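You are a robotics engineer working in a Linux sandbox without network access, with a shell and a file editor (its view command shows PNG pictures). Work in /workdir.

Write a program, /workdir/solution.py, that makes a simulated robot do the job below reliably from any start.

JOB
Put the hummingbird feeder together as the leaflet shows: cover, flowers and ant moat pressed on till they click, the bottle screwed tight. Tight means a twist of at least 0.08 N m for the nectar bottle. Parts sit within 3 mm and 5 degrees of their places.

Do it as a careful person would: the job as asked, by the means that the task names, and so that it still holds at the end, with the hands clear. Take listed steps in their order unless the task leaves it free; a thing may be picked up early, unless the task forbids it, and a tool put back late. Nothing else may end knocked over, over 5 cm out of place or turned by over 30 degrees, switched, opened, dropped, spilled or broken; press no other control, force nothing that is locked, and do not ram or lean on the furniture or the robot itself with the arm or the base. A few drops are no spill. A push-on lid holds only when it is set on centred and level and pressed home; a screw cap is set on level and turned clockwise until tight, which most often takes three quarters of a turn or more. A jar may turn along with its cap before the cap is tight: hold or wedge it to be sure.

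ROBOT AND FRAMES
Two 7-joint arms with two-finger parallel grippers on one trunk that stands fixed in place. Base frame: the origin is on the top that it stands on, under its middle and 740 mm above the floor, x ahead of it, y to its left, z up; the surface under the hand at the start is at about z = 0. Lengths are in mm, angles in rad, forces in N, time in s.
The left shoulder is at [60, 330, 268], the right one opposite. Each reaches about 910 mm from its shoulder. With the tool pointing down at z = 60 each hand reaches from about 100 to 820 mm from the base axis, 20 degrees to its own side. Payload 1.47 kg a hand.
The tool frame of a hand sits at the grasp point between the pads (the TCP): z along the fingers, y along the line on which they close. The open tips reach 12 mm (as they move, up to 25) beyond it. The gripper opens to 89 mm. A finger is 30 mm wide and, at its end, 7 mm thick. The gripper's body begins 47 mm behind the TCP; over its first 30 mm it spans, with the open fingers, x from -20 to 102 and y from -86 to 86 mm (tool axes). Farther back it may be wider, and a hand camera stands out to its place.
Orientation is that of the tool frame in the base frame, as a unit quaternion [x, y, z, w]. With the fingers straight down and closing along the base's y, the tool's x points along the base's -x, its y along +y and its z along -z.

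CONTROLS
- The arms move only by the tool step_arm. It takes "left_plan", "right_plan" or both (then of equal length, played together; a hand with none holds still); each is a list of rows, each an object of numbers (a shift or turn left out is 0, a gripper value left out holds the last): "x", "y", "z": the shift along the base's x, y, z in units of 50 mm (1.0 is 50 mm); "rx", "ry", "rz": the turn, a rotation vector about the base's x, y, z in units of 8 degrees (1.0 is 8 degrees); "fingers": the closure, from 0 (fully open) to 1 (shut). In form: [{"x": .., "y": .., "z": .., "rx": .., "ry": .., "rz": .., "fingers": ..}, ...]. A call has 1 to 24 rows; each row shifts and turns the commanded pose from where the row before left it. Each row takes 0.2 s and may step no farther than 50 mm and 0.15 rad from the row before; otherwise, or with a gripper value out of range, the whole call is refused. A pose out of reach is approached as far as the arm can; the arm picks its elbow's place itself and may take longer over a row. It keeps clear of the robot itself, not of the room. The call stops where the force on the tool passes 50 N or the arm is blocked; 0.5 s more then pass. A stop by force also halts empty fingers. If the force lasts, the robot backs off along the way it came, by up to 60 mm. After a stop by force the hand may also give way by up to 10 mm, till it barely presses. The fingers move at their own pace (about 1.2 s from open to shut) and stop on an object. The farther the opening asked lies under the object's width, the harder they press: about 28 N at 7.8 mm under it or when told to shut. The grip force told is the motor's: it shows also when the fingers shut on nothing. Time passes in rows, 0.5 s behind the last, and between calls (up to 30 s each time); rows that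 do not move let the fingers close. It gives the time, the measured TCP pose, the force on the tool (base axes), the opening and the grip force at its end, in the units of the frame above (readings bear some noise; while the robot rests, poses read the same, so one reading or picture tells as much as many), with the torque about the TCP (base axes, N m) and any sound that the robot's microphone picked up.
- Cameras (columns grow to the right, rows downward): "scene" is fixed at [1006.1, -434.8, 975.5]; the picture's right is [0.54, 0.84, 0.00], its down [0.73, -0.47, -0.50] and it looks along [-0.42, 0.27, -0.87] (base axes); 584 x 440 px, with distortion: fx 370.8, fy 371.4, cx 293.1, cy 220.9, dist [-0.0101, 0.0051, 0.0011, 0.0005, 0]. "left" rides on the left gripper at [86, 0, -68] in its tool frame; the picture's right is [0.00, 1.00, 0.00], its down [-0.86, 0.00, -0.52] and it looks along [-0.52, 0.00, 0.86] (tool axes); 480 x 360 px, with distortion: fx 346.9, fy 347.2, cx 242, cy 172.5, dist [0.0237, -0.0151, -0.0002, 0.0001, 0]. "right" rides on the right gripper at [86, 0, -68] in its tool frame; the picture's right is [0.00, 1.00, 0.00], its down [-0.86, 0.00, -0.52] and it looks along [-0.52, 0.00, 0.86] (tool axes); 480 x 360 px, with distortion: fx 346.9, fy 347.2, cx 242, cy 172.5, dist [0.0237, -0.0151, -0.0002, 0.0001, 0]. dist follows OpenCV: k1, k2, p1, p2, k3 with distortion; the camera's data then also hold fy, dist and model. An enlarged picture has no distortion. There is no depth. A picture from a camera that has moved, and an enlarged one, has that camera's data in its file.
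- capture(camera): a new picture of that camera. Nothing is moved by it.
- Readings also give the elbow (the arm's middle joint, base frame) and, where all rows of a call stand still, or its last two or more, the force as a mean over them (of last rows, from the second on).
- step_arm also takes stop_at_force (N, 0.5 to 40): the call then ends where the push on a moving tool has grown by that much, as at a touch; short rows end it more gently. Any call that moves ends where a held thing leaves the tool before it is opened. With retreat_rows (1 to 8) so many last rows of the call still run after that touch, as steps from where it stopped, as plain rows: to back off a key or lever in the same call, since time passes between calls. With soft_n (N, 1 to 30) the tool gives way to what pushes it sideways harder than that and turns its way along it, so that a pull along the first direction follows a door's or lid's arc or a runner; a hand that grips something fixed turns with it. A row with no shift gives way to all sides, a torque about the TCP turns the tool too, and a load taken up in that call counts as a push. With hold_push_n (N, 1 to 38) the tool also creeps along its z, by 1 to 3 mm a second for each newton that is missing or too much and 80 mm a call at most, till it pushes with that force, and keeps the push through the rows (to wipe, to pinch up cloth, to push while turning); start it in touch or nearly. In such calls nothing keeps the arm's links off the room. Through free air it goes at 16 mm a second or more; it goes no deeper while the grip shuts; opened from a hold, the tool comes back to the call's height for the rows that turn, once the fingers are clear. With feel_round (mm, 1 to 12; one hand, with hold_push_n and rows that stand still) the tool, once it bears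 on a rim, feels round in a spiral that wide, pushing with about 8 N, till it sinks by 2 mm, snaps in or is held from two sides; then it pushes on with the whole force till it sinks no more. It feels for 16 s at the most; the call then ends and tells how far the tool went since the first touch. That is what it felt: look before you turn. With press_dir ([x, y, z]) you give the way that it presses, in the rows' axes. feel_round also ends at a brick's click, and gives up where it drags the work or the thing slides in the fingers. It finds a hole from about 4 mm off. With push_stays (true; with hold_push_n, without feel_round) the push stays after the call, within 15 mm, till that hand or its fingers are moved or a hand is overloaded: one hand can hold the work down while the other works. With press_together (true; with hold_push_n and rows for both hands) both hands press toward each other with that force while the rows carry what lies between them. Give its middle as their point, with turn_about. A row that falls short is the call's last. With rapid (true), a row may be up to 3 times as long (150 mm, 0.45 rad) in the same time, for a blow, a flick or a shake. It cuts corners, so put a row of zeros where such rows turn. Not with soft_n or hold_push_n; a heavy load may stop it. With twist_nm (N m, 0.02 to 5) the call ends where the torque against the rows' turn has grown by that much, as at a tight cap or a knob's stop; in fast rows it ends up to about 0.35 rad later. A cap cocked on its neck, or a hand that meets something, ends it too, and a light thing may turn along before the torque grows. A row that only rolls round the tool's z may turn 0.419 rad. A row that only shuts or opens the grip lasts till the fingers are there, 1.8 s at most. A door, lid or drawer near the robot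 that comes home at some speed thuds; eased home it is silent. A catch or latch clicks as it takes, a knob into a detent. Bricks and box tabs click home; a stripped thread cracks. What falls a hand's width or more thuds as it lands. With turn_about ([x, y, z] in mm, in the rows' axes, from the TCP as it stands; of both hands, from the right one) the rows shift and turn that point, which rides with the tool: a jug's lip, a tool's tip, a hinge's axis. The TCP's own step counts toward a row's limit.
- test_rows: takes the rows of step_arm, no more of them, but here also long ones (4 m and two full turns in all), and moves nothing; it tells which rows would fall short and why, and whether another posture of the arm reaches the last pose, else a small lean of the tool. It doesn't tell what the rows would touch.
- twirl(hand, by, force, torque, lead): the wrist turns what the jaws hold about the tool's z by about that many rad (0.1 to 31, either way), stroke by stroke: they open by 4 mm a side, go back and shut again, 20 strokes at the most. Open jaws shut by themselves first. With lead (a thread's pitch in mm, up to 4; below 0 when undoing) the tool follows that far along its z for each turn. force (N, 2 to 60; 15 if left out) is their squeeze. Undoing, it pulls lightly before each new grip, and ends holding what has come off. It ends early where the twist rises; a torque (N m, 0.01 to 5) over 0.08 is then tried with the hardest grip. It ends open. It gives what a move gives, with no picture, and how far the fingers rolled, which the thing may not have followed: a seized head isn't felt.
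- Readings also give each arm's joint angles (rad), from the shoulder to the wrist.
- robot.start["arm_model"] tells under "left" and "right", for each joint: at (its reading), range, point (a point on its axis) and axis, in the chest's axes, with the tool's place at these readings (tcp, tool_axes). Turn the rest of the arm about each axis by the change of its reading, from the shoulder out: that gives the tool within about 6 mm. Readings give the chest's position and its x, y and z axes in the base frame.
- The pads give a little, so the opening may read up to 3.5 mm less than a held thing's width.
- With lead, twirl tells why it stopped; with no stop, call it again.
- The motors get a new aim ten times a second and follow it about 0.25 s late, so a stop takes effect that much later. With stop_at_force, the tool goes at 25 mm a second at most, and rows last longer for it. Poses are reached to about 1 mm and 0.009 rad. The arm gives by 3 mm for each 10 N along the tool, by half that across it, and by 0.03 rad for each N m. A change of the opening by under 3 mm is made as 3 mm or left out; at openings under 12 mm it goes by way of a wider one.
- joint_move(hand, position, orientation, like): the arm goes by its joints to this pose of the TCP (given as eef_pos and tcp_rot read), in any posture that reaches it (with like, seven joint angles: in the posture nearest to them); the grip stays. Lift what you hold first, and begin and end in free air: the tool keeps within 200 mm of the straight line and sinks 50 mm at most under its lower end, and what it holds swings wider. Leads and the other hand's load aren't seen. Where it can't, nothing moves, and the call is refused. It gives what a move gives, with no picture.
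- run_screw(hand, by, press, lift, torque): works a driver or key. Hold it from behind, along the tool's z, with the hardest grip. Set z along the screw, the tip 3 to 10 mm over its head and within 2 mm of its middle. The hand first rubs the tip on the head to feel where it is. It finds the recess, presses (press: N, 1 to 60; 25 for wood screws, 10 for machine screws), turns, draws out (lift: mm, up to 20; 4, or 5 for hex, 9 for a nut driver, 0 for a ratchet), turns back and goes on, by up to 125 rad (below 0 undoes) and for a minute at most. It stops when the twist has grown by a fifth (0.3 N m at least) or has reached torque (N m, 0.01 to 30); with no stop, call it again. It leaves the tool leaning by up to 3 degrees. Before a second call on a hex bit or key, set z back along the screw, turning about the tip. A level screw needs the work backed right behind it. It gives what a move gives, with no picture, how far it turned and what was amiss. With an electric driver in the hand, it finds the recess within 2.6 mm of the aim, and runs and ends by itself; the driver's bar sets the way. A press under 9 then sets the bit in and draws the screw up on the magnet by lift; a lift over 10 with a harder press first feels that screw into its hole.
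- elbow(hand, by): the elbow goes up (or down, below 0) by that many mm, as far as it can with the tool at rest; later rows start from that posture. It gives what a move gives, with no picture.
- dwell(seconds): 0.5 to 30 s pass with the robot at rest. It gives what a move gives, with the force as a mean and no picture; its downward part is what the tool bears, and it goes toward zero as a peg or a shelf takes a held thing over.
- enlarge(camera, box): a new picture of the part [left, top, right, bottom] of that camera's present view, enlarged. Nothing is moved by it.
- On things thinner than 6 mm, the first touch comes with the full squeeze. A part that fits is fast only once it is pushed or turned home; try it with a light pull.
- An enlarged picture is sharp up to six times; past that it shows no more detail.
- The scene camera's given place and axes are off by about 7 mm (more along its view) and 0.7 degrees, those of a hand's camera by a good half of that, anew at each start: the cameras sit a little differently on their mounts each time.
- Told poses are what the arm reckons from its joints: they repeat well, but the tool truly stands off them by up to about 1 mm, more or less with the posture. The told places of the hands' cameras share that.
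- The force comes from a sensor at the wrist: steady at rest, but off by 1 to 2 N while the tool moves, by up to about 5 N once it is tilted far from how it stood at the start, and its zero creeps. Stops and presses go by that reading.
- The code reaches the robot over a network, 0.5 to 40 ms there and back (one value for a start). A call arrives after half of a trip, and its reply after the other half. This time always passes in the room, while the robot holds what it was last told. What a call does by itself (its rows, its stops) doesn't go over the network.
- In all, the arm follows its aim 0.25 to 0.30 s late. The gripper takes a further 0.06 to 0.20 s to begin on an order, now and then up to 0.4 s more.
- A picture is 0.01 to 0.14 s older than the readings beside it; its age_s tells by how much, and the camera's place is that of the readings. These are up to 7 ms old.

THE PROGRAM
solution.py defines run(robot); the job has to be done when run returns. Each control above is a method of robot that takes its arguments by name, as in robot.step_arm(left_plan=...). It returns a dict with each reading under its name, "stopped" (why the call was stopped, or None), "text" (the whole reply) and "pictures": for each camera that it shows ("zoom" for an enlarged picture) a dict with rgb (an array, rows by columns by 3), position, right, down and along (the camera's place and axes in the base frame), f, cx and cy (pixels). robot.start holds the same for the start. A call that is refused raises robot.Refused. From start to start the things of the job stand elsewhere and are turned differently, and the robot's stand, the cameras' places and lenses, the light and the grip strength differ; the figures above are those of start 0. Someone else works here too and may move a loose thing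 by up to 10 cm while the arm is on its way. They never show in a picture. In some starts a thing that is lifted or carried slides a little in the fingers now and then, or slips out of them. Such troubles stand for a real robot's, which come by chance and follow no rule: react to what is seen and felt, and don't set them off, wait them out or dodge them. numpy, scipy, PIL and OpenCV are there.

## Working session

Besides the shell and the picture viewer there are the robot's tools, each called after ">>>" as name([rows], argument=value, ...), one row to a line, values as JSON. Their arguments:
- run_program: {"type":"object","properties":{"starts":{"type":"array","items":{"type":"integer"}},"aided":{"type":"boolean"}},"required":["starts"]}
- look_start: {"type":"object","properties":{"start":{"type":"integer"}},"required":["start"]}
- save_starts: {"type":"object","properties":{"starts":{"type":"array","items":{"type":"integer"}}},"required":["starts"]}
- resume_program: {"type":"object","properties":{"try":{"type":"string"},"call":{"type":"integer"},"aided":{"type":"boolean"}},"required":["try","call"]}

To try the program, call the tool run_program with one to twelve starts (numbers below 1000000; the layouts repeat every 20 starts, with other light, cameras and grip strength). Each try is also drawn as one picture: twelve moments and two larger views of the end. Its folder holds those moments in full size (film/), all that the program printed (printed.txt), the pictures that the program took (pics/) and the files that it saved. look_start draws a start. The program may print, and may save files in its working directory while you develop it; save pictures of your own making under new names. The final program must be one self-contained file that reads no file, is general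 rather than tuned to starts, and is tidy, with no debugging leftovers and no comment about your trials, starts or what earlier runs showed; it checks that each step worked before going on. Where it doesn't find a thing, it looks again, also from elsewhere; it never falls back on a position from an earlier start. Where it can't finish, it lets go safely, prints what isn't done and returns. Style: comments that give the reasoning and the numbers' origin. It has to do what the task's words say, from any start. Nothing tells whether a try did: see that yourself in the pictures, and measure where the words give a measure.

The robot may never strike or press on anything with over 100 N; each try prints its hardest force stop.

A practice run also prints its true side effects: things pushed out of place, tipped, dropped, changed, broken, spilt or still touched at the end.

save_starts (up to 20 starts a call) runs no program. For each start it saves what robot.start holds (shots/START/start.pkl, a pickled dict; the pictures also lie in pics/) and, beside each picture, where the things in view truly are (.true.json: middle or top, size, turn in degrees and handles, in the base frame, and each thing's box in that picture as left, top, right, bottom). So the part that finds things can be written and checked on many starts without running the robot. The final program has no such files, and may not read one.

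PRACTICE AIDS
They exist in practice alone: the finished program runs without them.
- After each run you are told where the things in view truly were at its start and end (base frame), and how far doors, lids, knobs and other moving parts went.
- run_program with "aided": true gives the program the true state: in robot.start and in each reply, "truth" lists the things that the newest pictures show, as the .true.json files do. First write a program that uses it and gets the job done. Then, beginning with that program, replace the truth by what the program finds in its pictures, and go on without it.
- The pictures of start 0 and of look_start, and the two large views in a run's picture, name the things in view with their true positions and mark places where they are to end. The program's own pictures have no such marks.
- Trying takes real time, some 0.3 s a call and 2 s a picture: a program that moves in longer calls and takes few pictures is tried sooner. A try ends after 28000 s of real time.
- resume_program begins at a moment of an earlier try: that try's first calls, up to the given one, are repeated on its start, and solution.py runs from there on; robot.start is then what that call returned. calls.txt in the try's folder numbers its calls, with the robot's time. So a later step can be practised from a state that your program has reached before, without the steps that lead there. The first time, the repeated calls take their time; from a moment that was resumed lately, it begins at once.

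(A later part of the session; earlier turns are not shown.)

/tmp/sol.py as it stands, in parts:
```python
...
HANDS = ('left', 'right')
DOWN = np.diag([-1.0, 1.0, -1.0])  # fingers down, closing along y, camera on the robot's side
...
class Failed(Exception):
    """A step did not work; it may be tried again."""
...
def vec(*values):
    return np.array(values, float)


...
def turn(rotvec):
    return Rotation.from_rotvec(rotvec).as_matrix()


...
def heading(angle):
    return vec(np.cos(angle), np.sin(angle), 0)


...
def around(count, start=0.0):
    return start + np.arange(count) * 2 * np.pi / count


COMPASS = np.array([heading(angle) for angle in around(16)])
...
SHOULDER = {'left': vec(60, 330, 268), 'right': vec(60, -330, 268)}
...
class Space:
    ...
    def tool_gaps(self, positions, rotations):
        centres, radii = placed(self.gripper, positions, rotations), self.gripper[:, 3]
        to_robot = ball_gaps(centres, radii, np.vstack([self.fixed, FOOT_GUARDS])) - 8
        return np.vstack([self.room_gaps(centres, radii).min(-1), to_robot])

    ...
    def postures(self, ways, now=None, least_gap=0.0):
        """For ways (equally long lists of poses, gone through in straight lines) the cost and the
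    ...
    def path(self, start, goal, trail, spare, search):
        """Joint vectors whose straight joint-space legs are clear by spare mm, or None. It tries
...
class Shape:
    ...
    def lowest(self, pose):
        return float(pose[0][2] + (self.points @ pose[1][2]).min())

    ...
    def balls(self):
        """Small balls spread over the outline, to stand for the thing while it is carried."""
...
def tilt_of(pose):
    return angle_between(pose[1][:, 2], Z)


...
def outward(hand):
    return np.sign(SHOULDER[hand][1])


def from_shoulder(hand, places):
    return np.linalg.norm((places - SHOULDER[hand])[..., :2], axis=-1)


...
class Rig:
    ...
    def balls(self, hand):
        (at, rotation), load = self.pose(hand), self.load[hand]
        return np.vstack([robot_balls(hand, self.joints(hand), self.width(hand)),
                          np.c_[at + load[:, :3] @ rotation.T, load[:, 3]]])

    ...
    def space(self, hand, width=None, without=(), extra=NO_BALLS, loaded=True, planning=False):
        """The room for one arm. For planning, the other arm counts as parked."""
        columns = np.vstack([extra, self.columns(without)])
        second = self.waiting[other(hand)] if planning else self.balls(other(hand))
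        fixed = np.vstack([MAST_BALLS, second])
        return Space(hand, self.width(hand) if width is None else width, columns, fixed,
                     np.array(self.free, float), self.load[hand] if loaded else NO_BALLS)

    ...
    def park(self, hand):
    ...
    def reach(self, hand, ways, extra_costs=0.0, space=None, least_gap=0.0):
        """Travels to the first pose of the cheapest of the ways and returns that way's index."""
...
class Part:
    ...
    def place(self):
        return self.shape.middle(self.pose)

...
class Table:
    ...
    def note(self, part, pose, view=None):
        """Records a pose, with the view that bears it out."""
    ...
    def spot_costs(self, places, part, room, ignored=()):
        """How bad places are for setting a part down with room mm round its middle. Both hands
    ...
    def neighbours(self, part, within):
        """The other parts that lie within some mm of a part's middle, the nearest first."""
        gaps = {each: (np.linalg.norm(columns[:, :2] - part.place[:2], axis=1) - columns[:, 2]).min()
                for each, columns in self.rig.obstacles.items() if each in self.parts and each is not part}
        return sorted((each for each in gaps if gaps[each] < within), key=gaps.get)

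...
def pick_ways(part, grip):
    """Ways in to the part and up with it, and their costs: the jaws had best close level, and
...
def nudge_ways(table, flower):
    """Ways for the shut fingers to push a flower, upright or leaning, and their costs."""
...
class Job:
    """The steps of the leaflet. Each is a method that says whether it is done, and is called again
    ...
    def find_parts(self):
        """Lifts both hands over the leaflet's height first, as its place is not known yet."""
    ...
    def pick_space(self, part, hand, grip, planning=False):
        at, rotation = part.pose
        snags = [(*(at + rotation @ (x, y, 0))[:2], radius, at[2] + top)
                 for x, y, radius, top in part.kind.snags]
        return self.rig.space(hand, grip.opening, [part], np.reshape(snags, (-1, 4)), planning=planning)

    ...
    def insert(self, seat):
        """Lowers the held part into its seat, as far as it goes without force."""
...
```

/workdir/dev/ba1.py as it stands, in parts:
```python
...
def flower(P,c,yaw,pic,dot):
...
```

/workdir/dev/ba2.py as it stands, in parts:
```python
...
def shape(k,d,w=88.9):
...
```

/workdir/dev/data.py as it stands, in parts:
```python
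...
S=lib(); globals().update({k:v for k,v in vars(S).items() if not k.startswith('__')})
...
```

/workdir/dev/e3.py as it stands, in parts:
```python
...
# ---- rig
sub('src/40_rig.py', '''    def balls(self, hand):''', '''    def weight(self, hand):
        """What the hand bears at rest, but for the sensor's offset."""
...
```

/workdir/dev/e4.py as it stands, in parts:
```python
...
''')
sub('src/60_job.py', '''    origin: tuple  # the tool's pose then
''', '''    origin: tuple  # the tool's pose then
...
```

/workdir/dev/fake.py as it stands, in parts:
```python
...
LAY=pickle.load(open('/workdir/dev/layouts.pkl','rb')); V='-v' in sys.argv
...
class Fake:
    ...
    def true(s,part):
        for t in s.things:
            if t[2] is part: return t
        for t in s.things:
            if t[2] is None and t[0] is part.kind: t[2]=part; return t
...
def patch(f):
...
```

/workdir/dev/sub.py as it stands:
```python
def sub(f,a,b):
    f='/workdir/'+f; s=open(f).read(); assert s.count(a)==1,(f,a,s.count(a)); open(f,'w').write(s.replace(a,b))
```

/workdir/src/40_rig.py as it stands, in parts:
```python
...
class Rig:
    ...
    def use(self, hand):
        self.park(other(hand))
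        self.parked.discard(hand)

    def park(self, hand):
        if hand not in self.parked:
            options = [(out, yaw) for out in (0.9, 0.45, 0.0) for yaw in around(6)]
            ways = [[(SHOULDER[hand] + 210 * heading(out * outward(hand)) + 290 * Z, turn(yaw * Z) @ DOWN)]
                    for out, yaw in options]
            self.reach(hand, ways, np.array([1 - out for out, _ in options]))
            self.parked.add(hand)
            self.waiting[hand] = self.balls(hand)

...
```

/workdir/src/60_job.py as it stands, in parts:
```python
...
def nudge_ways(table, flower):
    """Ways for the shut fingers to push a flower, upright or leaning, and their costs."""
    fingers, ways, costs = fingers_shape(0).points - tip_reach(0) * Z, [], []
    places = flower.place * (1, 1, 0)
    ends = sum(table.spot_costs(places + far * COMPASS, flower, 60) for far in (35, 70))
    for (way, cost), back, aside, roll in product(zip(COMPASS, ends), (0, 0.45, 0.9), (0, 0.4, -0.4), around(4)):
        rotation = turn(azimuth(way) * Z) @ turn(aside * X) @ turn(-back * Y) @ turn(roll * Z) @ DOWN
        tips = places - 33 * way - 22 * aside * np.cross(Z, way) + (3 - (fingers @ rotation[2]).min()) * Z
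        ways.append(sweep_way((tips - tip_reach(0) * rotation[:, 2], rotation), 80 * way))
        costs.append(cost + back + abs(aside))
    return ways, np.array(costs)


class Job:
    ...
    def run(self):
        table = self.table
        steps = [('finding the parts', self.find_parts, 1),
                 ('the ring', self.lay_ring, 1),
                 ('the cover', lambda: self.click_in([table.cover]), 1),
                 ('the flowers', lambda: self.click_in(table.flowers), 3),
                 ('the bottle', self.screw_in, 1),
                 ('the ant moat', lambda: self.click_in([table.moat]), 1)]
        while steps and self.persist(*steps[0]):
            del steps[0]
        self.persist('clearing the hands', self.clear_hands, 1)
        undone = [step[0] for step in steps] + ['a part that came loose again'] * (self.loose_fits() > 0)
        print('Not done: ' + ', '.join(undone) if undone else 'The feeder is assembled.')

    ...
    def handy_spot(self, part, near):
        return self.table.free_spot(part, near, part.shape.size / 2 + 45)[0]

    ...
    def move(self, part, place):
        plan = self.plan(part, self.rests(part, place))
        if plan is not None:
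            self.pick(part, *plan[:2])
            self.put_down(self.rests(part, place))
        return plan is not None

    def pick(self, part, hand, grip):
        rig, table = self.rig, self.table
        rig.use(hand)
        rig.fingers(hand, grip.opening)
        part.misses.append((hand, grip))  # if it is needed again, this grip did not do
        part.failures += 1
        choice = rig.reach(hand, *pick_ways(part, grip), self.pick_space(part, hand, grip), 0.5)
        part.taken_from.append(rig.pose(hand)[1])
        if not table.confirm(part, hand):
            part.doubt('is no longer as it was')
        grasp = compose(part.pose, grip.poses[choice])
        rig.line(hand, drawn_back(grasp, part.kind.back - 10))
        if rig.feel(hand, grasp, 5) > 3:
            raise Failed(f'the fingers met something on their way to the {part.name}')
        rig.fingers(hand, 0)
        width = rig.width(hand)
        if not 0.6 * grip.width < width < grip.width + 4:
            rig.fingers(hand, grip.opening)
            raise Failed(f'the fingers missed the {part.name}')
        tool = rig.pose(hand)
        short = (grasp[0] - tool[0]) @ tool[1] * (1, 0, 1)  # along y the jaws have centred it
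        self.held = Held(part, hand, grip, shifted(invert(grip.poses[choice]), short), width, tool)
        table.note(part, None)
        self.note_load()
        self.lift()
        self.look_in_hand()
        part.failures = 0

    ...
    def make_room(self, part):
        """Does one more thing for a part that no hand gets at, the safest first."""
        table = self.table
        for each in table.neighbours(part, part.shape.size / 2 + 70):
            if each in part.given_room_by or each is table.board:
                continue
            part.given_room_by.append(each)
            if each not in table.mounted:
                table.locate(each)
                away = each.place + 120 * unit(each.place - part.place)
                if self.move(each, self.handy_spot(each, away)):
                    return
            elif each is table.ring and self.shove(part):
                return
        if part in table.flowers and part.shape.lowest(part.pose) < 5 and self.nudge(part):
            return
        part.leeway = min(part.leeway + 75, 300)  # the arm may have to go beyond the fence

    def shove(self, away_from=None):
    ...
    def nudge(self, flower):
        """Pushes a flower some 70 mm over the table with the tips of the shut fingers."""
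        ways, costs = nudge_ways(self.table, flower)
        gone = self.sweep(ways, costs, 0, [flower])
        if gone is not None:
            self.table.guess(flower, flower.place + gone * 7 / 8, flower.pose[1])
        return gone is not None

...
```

```bash
cd /workdir && cat dev/fake.py | head -150; cat dev/fuzz.py
```

```text
# dry run on a kinematic stand-in with oracle vision: python3 fake.py 0,1,2 [seed] [-v]
import os; os.environ['OMP_NUM_THREADS']='1'; os.environ['OPENBLAS_NUM_THREADS']='1'
from data import *
import time, json, traceback
LAY=pickle.load(open('/workdir/dev/layouts.pkl','rb')); V='-v' in sys.argv
class Dummy:
    def __init__(s): s.tool=None
    def shows(s,p): return np.ones(len(p))
    def pixels_per_mm(s,p): return 1
class Fake:
    class Refused(Exception): pass
    def __init__(s,i,seed):
        s.start=pickle.load(open(f'/workdir/shots/{i}/start.pkl','rb')); rng=s.rng=np.random.default_rng(seed*100+i)
        s.q={h:np.array(s.start[h+'_joint angles']) for h in HANDS}; s.w={h:89. for h in HANDS}; s.t=0; s.n=0; s.pics=0; s.things=[]; s.ev=[]; s.turned=0; s.carried=None
        for name,c,size,yaw,tilt in LAY[i]:
            c=np.array(c,float)
            if 'leaflet' in name:
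                if i==3:
                    f='/workdir/dev/tall3.pkl'
                    if not os.path.exists(f):
                        D=load('006_start3')[3]; C=corrections(D); W=[mk(v,C[v['camera']]) for v in D['views'] if v['tag'][:4]=='pair' and v['camera']!='scene']
                        pickle.dump(REAL_TALL(list(zip(W[::2],W[1::2]))),open(f,'wb'))
                    s.tall=pickle.load(open(f,'rb')); continue
                a=heading(yaw); b=np.cross(Z,a); b=b*np.sign(b@(c-np.r_[LAY[i][0][1]])); c[2]=0
                co=np.array([c-215*a-100*b,c+215*a-100*b,c+215*a+75*b+270*Z,c-215*a+75*b+270*Z]); s.tall=co,leaflet_columns(co); continue
            k=[k for k in KINDS if k in name or k[:6] in name][0]; K=KINDS[k]
            if k=='bottle': R=leaning(np.pi/2,[yaw+np.pi*(seed%2)])[0]
            elif tilt: R=leaning(np.radians(tilt),[rng.uniform(0,6.3)])[0]
            else: R=turn(yaw*Z)
            s.things.append([K,K.shape.standing(R,c,12 if k=='flower' and c[2]>20 else 0),None])
        while sum(t[0].name=='flower' for t in s.things)<4:
            c=np.array([t[1][0] for t in s.things if t[0].name=='flower'][0])+np.r_[rng.uniform(-120,120,2),0]; c[2]=0
            if ball_gaps(c[None,None],0,np.vstack([t[0].shape.columns(t[1])[:,[0,1,3,2]]*(1,1,0,1) for t in s.things]+[[(0,0,0,60),(60,330,0,70),(60,-330,0,70)]]))[0]>17:
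                s.things.append([KINDS['flower'],FLOWER.standing(leaning(rng.choice([0,.72,2.16]),[rng.uniform(0,6.3)])[0],c),None])
        if not any(t[0].name=='moat' for t in s.things): s.things.append([KINDS['moat'],(vec(250,0,0),np.eye(3)),None]); s.ev.append('(moat made up)')
    def true(s,part):
        for t in s.things:
            if t[2] is part: return t
        for t in s.things:
            if t[2] is None and t[0] is part.kind: t[2]=part; return t
    def rep(s,**kw):
        r=dict(dict(stopped=None,text='',time_s=round(s.t,1)),**kw); s.n+=1
        for h in HANDS:
            p,R=tool_at(h,s.q[h]); r.update({h+'_eef_pos':p,h+'_tcp_rot':Rotation.from_matrix(R).as_quat(),h+'_joint angles':s.q[h],h+'_gripper_width':s.w[h],h+'_force':[0,0,0],h+'_wrist_torque':[0,0,.2*(s.turned>13 and s.w[h]<60)]})
        return r
    def dwell(s,seconds): s.t+=seconds; return s.rep(left_force=[0,0,0],right_force=[0,0,0])
    def joint_move(s,hand,position,orientation,like): s.t+=1+abs(s.q[hand]-like).max(); s.q[hand]=np.array(like); return s.rep()
    def step_arm(s,**kw):
        job=s.job; heard=None; stopped=None
        stack=[x[0].f_code.co_name for x in traceback.walk_stack(sys._getframe())]
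        if 'press' in stack:
            k=[k for k in kw if 'plan' in k][0]; s.t+=.8; down=kw[k][0]['z']<0; s.pushes=(getattr(s,'pushes',0)+1)*down
            return s.rep(heard='snap' if s.pushes==5 and not (s.carried and s.carried[0][0].name=='moat') else None)
        if 'nudge' in stack and kw.get('stop_at_force')==8:
            k=[k for k in kw if 'plan' in k][0]; t=s.true(sys._getframe(5).f_locals['flower']); by=sum(vec(r['x'],r['y'],0) for r in kw[k])*50*7/8; t[1]=shifted(t[1],by); s.ev.append('NUDGE')
        if 'shove' in stack and kw.get('stop_at_force')==8: s.ev.append('SHOVE')
        if 'stop_at_force' in kw and sys._getframe(4).f_code.co_name=='tamp':
            k=[k for k in kw if 'plan' in k][0]; kw[k]=kw[k]+[{'z':.1}]
        for h in HANDS:
            for row in kw.get(h+'_plan',[]):
                if 'fingers' in row:
                    w=89*(1-row['fingers']); p,R=tool_at(h,s.q[h])
                    if w<1:
                        t=min(s.things,key=lambda t:min([length(compose(t[1],g)[0]-p) for G in t[0].grips for g in G.poses]+[999]))
                        d,G=min([(length(compose(t[1],g)[0]-p),G.width) for G in t[0].grips for g in G.poses])
                        if job.table.bottle in job.table.mounted and job.table.bottle not in job.home: w=54
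                        elif d<2: w=G; s.carried=(t,compose(invert((p,R)),t[1]))
                    elif s.carried:
                        t,rel=s.carried; s.carried=None; pose=compose((p,R),rel)
                        if t[2] not in job.table.mounted:
                            tl=tilt_of(pose)
                            if t[0].name=='flower' and tl>.1: pose=FLOWER.standing(leaning(.72 if tl<1.5 else 2.16,[azimuth(-pose[1][:,2])])[0],FLOWER.middle(pose))
                            else: pose=t[0].shape.standing(pose[1],t[0].shape.middle(pose))
                        t[1]=pose
                    s.t+=abs(s.w[h]-w)/74+.2; s.w[h]=w; continue
                g=lambda *k:np.array([row.get(x,0) for x in k],float)
                p,R=tool_at(h,s.q[h]); p=p+50*g('x','y','z'); R=turn(np.radians(8*g('rx','ry','rz')))@R
                q,ok=solve_joints(h,p[None],R[None],s.q[h][None])
                if not ok[0] and (abs(tool_at(h,q[0])[0]-p).max()>1 or abs(q[0]-s.q[h]).max()>1): s.ev.append('SHORT')
                else: s.q[h]=q[0]
                s.t+=max(.2,length(g('x','y','z'))*2*('stop_at_force' in kw))
                if 'hold_push_n' in kw and 'rz' in row:
                    s.turned-=np.radians(8*row['rz'])
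                    if s.turned>13 and 'twist_nm' in kw: stopped='twist'; break
        s.t+=.5; return s.rep(heard=heard,stopped=stopped)
REAL_TALL=S.tall_things
def patch(f):
    def pic(*a): f.pics+=1; return Dummy()
    S.Rig.capture=S.Rig.close_up=pic; S.Rig.calibrate=lambda *a:None
    S.tall_things=lambda pairs:f.tall
    def spot(self,views,parts,bounds=None):
        for p in parts:
            t=f.true(p)
            if t: c=p.shape.middle(t[1]); self.guess(p,c+np.r_[f.rng.normal(0,4,2),0],t[1][1] if p.name in('board','bottle') else np.eye(3)); self.standing_room.append(c[:2])
    S.Table.spot=spot
    S.Table.refine_board=lambda self,*a:self.note(self.board,f.true(self.board)[1],1)
    def see(self,part,hand): f.pics+=1; self.note(part,part.pose if part in self.mounted else f.true(part)[1],1); return True
    S.Table.identify=S.Table.confirm=see
    S.Table.track=lambda self,*a:bool(pic())
    S.Job.look_in_hand=lambda self:pic() and 1.
    def plan(self,part,targets):
        t0=time.process_time(); r=PLAN(self,part,targets); dt=time.process_time()-t0
        if r: g=r[1]; f.ev.append(f"{part.name[:3]}{'>' if r[2].seat is not None else '~'}{r[0][0]}{np.degrees(angle_between(-g.poses[0][1][:,2],Z)):.0f}"+(f'/{r[2].tilt}'+'R'*(g.cost>=4) if r[2].seat is None else '')+(f'[{dt:.0f}s]' if dt>3 else ''))
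        else: f.ev.append(f'{part.name[:3]}X'+(f'[{dt:.0f}s]' if dt>3 else ''))
        return r
    S.Job.plan=plan; S.print=lambda *a:f.ev.append('"'+' '.join(map(str,a))+'"')
PLAN=S.Job.plan
if __name__=='__main__':
  for i in (range(20) if sys.argv[1]=='all' else map(int,sys.argv[1].split(','))):
    f=Fake(i,int(sys.argv[2])); patch(f); t0=time.process_time(); f.job=S.Job(f)
    try: f.job.run()
    except Exception: traceback.print_exc()
    ev=[e for k,e in enumerate(f.ev) if e not in f.ev[:k] or 'flo' in e[:3] and 'X' not in e]
    print(i,f't={f.t:.0f} calls={f.n} pics={f.pics} cpu={time.process_time()-t0:.0f} site={f.job.table.frame[0][:2].round()}',*ev,flush=True)
"""pick coverage: fuzz.py KIND ZONE N  (ZONE: base, mast, board, leaflet, ring, far)"""
import sys; A=sys.argv[1:]
from fake import *
import collections, multiprocessing
def setup():
    f=Fake(4,1); patch(f); job=f.job=S.Job(f); job.find_parts()
    for h in HANDS: job.rig.park(h)
    return f,job
f,job=setup(); T=job.table; rig=job.rig; KEEP=dict(rig.obstacles); FREE=list(rig.free)
def one(a):
    name,zone,seed=a; rng=np.random.default_rng(seed); part=[p for p in T.parts if p.name==name][0]
    rig.obstacles={}; rig.free=list(FREE); rests=part.kind.rests; k=rng.integers(len(rests)) if name=='flower' else 0
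    R=turn(rng.uniform(0,6.3)*Z)@rests[k][0]
    def lay(c): return part.shape.standing(R,c)
    def pts(c): p=lay(c); return p[0]+part.shape.points@R.T
    gap=rng.uniform(0,float(A[3]) if len(A)>3 else 25); az=rng.uniform(-2,2)
    if zone in('base','mast'):
        o=vec(60,330*rng.choice([-1,1]),0) if zone=='base' else np.zeros(3); az=az if zone=='base' else az*.8
        d=200.
        for _ in range(4): d+=78+gap-np.linalg.norm((pts(o+d*heading(az))-o)[:,:2],axis=1).min()
        c=o+d*heading(az)
    elif zone=='far':
        o=vec(60,330*rng.choice([-1,1]),0); d=rng.uniform(700,880); az=rng.uniform(-.3,1.2)*np.sign(o[1]); c=o+d*heading(az)
    else:
        o=vec(rng.uniform(250,550),rng.uniform(-300,300),0); Ro=turn(rng.uniform(0,6.3)*Z)
        if zone=='board': cols=BOARD.columns((o,Ro))
        elif zone=='ring': cols=np.vstack([RING.columns((o+18.4*Z,Ro)),COVER.columns((o+30*Z,Ro))])
        else:
            o[0]+=200; Ro=turn(rng.uniform(-.8,.8)*Z); b,a=Ro[:,0],Ro[:,1]
            cols=leaflet_columns(np.array([o-215*a-100*b,o+215*a-100*b,o+215*a+75*b+270*Z,o-215*a+75*b+270*Z]))
        rig.obstacles['x']=cols; az=rng.uniform(0,6.3) if zone!='leaflet' else azimuth(-b)+az; d=400.
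        for _ in range(12):
            P=pts(o+d*heading(az)); d+=gap-(np.linalg.norm(P[::3,None,:2]-cols[:,:2],axis=-1)-cols[:,2]).min()
        c=o+d*heading(az)
        if min(np.linalg.norm((c-q)[:2]) for q in (0*Z,*SHOULDER.values()))<130+part.shape.size/2: return None
    T.note(part,lay(c),1); ok=[]; rig.free.append((*c[:2],float(os.environ.get("FREE",150))))
    for gi,g in enumerate(part.kind.grips):
        for h in rig.free_hands(c):
            if np.isfinite(job.pick_space(part,h,g,planning=True).postures(pick_ways(part,g)[0],least_gap=.5)[0]).any(): ok.append(gi); break
        if ok and '-a' not in sys.argv: break
    if not ok and name=='flower':
        ways,costs=nudge_ways(T,part)
        for h in rig.free_hands(c):
            q=rig.space(h,0,[part],planning=True).postures(ways,least_gap=.5)[0]+costs
            if np.isfinite(q).any(): ok.append(99); w=ways[q.argmin()]; '-w' in sys.argv and print(c.round(),(w[3][0]-w[1][0]).round(),w[1][1][:,2]); break
    return k,gap,d,az,ok,c,azimuth(R[:,2])-az
if __name__=='__main__':
  for name in A[0].split(','):
    for zone in A[1].split(','):
        t0=time.time(); Rs=[r for r in multiprocessing.Pool(2).map(one,[(name,zone,s) for s in range(int(A[2]))],1) if r]
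        for k in sorted({r[0] for r in Rs}):
            g=[r for r in Rs if r[0]==k]; bad=[r for r in g if not r[4]]
            print(name,zone,'rest',k,len(g),'bad',len(bad),sorted((round(r[1]),round(r[2]),round(np.degrees(r[3]))) for r in bad)[-6:],dict(sorted(collections.Counter(r[4][0] for r in g if r[4]).items())),'%.0fs'%(time.time()-t0),flush=True)
```

```bash
cd /workdir && cat > /tmp/d3.py <<'E'
import sys; sys.path.insert(0,'/workdir/dev')
from fake import *
i=12
for l in LAY[i]: print(l[0],l[1],round(np.degrees(l[3])),l[4])
f=Fake(i,1); patch(f); job=f.job=S.Job(f); job.find_parts(); T=job.table; rig=job.rig
for h in HANDS: rig.park(h)
for p in T.parts:
    if p.pose: T.note(p,f.true(p)[1],1)
for p in (T.basin,T.ring,T.cover): T.note(p,None)
for part in T.flowers:
    c=part.place
    if min(from_shoulder(h,c) for h in HANDS)>130: continue
    print(c,np.degrees(tilt_of(part.pose)),[n.name for n in T.neighbours(part,90)])
    for out in (1.5,.9,.45,0,-.45):
        hand='right'
        ways=[[(SHOULDER[hand] + 210 * heading(out * outward(hand)) + 290 * Z, turn(yaw * Z) @ DOWN)] for yaw in around(6)]
        try: rig.reach(hand,ways)
        except NoWay: print(out,'no park'); continue
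        rig.waiting[hand]=rig.balls(hand)
        ok=[(h[0],gi) for gi,g in enumerate(part.kind.grips) for h in HANDS if np.isfinite(job.pick_space(part,h,g,planning=True).postures(pick_ways(part,g)[0],least_gap=.5)[0]).any()]
        ways,costs=nudge_ways(T,part)
        n=[int(np.isfinite(rig.space(h,0,[part],planning=True).postures(ways,least_gap=.5)[0]).sum()) for h in HANDS]
        sp=rig.space('left',0,[part],planning=True)
        P=np.array([[p[0] for p in w] for w in ways]); R=np.array([[p[1] for p in w] for w in ways])
        G=sp.tool_gaps(P.reshape(-1,3),R.reshape(-1,3,3)).reshape(3,len(ways),5).min(2)
        print(out,ok,n,(G>.5).sum(1),(G.min(0)>.5).sum())
E
python3 /tmp/d3.py
```

```text
der basin [ 262 -205   20] -50 0
erch ring [ 359 -416   10] 141 0
der cover [ 583 -534   15] 82 0
ic flower [ 137 -273   13] 80 0
ic flower [ 324 -106   13] -165 0
ic flower [  41 -228   25] 164 0
ic flower [150  59  13] 168 0
ar bottle [ 171 -121   27] -170 90
r leaflet [554 -62 133] -49 0
[ 137.   -273.     12.35] 0.00011459347208369784 []
1.5 no park
0.9 [] [0, 5] [444 576  12] 7
0.45 [] [4, 5] [444 576  12] 7
0 [('l', 10)] [4, 5] [444 576  12] 7
-0.45 no park
[  41.   -228.     24.35] 0.00011459665254114654 []
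1.5 no park
0.9 [('l', 10)] [4, 0] [427 576  12] 6
0.45 [] [4, 0] [427 576  12] 6
0 [] [4, 0] [427 576  12] 6
-0.45 no park
```

```bash
cd /workdir && cat > /tmp/e.py <<'E'
import sys; sys.path.insert(0,'dev')
from sub import sub
sub('src/40_rig.py','''    def park(self, hand):
        if hand not in self.parked:
            options = [(out, yaw) for out in (0.9, 0.45, 0.0) for yaw in around(6)]
            ways = [[(SHOULDER[hand] + 210 * heading(out * outward(hand)) + 290 * Z, turn(yaw * Z) @ DOWN)]
                    for out, yaw in options]
            self.reach(hand, ways, np.array([1 - out for out, _ in options]))
''','''    def park(self, hand, best=0.9):
        """Folds an arm up, if it can be turned outward by the best angle."""
        if hand not in self.parked:
            options = list(product((0.9, 0.45, 0.0), around(6)))
            ways = [[(SHOULDER[hand] + 210 * heading(out * outward(hand)) + 290 * Z, turn(yaw * Z) @ DOWN)]
                    for out, yaw in options]
            self.reach(hand, ways, np.array([2 * abs(out - best) for out, _ in options]))
''')
sub('src/60_job.py','''        table = self.table
        for each in table.neighbours(part, part.shape.size / 2 + 70):
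            if each in part.given_room_by or each is table.board:
''','''        rig, table = self.rig, self.table
        for hand, out in product(HANDS, (0.0, 0.9)):
            if from_shoulder(hand, part.place) < 150:  # the shoulder's bulge may hang over it
                rig.use(hand)
                rig.park(hand, out)
                if self.move(part, self.handy_spot(part, part.place)):
                    return
        for each in table.neighbours(part, part.shape.size / 2 + part.leeway - 80):
            if each in part.given_room_by or each is table.board:
''')
sub('src/60_job.py','''        if part in table.flowers and part.shape.lowest(part.pose) < 5 and self.nudge(part):
            return
        part.leeway = min(part.leeway + 75, 300)  # the arm may have to go beyond the fence
''','''        # A push is the least sure, so first the arm is allowed some way beyond the fence.
        if not (part in table.flowers and part.leeway > 150 and self.nudge(part)):
            part.leeway = min(part.leeway + 75, 300)
            raise Failed(f'no hand gets at the {part.name}')
''')
sub('src/60_job.py','''    places = flower.place * (1, 1, 0)
    ends = sum(table.spot_costs(places + far * COMPASS, flower, 60) for far in (35, 70))
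''','''    place = vec(*flower.place[:2], flower.shape.lowest(flower.pose))
    ends = sum(table.spot_costs(place + far * COMPASS, flower, 60) for far in (35, 70))
''')
sub('src/60_job.py','''        tips = places - 33''','''        tips = place - 33''')
E
python3 /tmp/e.py; ./build.sh exp/dev.py; cd dev; timeout 500 python3 fake.py 12 1; timeout 500 python3 fake.py 12 2
```

```text
12 t=349 calls=272 pics=71 cpu=12 site=[ 325. -225.] (moat made up) bas~r0/0.0 rin>r0 cov>r0 floX flo~l14/0R flo>l14 flo~l14/0R flo>l14 flo>l14 flo>l14 bot>l60 moa>l0 "The feeder is assembled."
12 t=352 calls=272 pics=71 cpu=12 site=[ 325. -225.] (moat made up) bas~r0/0.0 rin>r0 cov>r0 floX flo~l14/0R flo>l14 flo~l14/0R flo>l14 flo>l14 flo>l14 bot>l46 moa>l0 "The feeder is assembled."
```

```bash
cd /workdir && cat exp/dev.py; cat dev/lg.sh; cp -r src dev/src_026
```

```text
# ---- development layer: logs and overlays only
CAP = 900
def _dev():
    import os, sys, time, pickle, resource, traceback, builtins
    np.set_printoptions(precision=1, suppress=True, linewidth=250)
    G = globals(); log = open('log.txt', 'w'); st = dict(t=0, n=0, truth=[], k=0, fit=None); os.makedirs('ov', exist_ok=True); store = open('views.pkl', 'wb')
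    def P(*a): builtins.print('%5.1f' % st['t'], *a, file=log, flush=True)
    def pr(*a): P('PRINT', *a); builtins.print('%.0f' % st['t'], *a)
    G['print'] = pr
    def wrap(cls, name):
        def deco(f):
            old = getattr(cls, name) if cls else G[name]
            new = lambda *a, **k: f(old, *a, **k)
            setattr(cls, name, new) if cls else G.__setitem__(name, new)
        return deco
    def where():
        f, names = sys._getframe(3), []
        while f and len(names) < 3:
            if f.f_code.co_name not in ('<lambda>', '_', 'step', '<genexpr>'): names.append(f.f_code.co_name)
            f = f.f_back
        return '<'.join(names)
    def keep(v):
        if not hasattr(v, 'id'):
            v.id = st['k'] = st['k'] + 1
            d = {k: x for k, x in v.__dict__.items() if k not in ('logs', 'colours', 'robot_mask', 'rgb')}; d['png'] = cv2.imencode('.png', v.rgb)[1]; d['truth'] = st['truth']; d['t'] = st['t']; d['where'] = where()
            pickle.dump(('view', d), store); store.flush()
        return v
    def overlay(view, shape, pose, name, text):
        im = np.ascontiguousarray(view.rgb[:, :, ::-1]).copy(); im[view.robot_mask > 0] = im[view.robot_mask > 0] * 0.75 + (40, 10, 0)
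        loc = contour(shape, pose, view, 5)[0]; W = pose[0] + loc @ pose[1].T
        for u, ok in zip(view.project(W), view.shows(W)):
            if abs(u).max() < 3000: cv2.circle(im, tuple(np.round(u * 8).astype(int).tolist()), 8, (0, 255, 0) if ok else (255, 0, 0), -1, shift=3)
        cv2.putText(im, text, (4, 20), 0, .6, (0, 255, 255), 2); cv2.imwrite('ov/%03d_%s.jpg' % (view.id, name), im)
        pickle.dump(('fit', dict(id=view.id, name=name, pose=pose, text=text, mask=np.packbits(view.robot_mask))), store); store.flush()
    def against(part, pose):
        c = part.shape.middle(pose); L = [t for t in st['truth'] if part.name in t['name']]
        if not L: return ''
        t = min(L, key=lambda t: length(t['centre'] - c)); return 'err %s tilt %s' % (c - t['centre'], t['tilt'])
    @wrap(Rig, 'call')
    def _(old, self, control, **k):
        try: r = old(self, control, **k)
        except self.robot.Refused as e: P('REFUSED', control, where(), str(e)[:200]); raise
        st['t'] = r.get('time_s', st['t']); st['n'] += 1; st['truth'] = r.get('truth') or st['truth']
        if st['t'] > CAP: raise SystemError('time cap')
        if control == 'dwell': P('dwell', r['left_force'], r['right_force']); return r
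        if control in ('capture', 'enlarge'):
            if r.get('heard'): P('HEARD', r['heard'])
            return r
        h = k.get('hand') or [x for x in k if 'plan' in x][0][:-5]; at, R = self.pose(h)
        extra = '|'.join(l for l in r['text'].split('\n') if not l.startswith(('left_', 'right_', 'chest', 'time_s', 'truth', 'stopped')) and 'joints allow' not in l)[:200]
        P('  #%d' % st['n'], where(), h[0], at, 'tilt %.0f' % np.degrees(angle_between(R[:, 2], -Z)), 'F', np.array(r[h + '_force']), 'Tz', self.twist(h), 'w', self.width(h), 'q7 %.2f' % self.spin(h), k.get('hold_push_n', ''), ('STOP ' + r['stopped'][:110]) if r['stopped'] else '', extra)
        return r
    @wrap(Rig, 'view_of')
    def _(old, *a): return keep(old(*a))
    @wrap(Rig, 'calibrate')
    def _(old, self, hand):
        b = self.calibration[hand]; old(self, hand)
        if b != self.calibration[hand]: P('calib', hand, self.correction[hand][0], '%.2f' % self.calibration[hand])
    @wrap(Table, 'accept')
    def _(old, self, part, pose, share, view):
        w = where().split('<')[0]; w = sys._getframe(2).f_code.co_name
        P('SEE', w, part.name, 'v%d' % view.id, part.shape.middle(pose), 'tilt %.1f' % np.degrees(tilt_of(pose)), 'low %.1f' % part.shape.lowest(pose), 'share %.2f' % share, against(part, pose), 'LOW' if share <= part.kind.enough else '')
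        overlay(view, part.shape, pose, w + '_' + part.name, '%.0fs %s %.2f' % (st['t'], w, share)); return old(self, part, pose, share, view)
    @wrap(None, 'fit')
    def _(old, shape, pose, views, *a, **k):
        r = old(shape, pose, views, *a, **k); st['fit'] = ((st['fit'] or [])[-1:] + [(r, views[-1])]); return r
    @wrap(None, 'measure_held')
    def _(old, shape, b, v):
        r, share = old(shape, b, v); part = sys._getframe(2).f_locals['held'].part; pose = compose(v.tool, r)
        P('HAND', part.name, 'v%d' % v.id, 'd', shape.middle(r) - shape.middle(b), np.degrees(turn_between(b[1], r[1])), 'share %.2f' % share, against(part, pose), 'LOW' if share < .5 else '')
        pickle.dump(('fit', dict(id=v.id, name='guess_' + part.name, pose=b, text='')), store)
        overlay(v, shape, pose, 'hand_' + part.name, '%.0fs hand %.2f' % (st['t'], share)); return r, share
    @wrap(Table, 'spot')
    def _(old, self, views, parts, *a):
        old(self, views, parts, *a)
        for p in parts: P('SPOT', p.name, p.pose and p.place, 'v%d' % views[-1].id)
        if len(parts) > 1: P('leaflet', None if self.leaflet is None else self.leaflet.round().tolist(), 'tall', len(self.rig.obstacles['tall']))
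    @wrap(Table, 'refine_board')
    def _(old, self, *a): old(self, *a); P('BOARD', self.board.place, '%.0f' % np.degrees(azimuth(self.board.pose[1][:, 0])), ['%.2f' % f[0][1] for f in st['fit']])
    @wrap(Job, 'plan')
    def _(old, self, part, targets):
        t0 = time.process_time(); r = old(self, part, targets)
        P('PLAN', part.name, r and (r[0], 'grip %d' % part.kind.grips.index(r[1]), r[2].place, r[2].tilt, r[2].seat is not None), 'cpu %.1f' % (time.process_time() - t0)); return r
    @wrap(Job, 'run')
    def _(old, self):
        try: old(self)
        except Exception: P(traceback.format_exc()); raise
        finally: P('END cpu %.0f' % time.process_time(), 'MB', resource.getrusage(0).ru_maxrss // 1024)
_dev()
#!/bin/bash
# lg.sh run from to [width]
awk -v a=$2 -v b=$3 '$1+0>=a && $1+0<=b' /workdir/runs/$1/log.txt | sed 's/  */ /g; s/\[ /[/g; s/STOP stopped.*hand): the force on the tool changed.*/TOUCH/; s/ Tz [-0-9.]*//; s/array//' | cut -c1-${4:-140}
```

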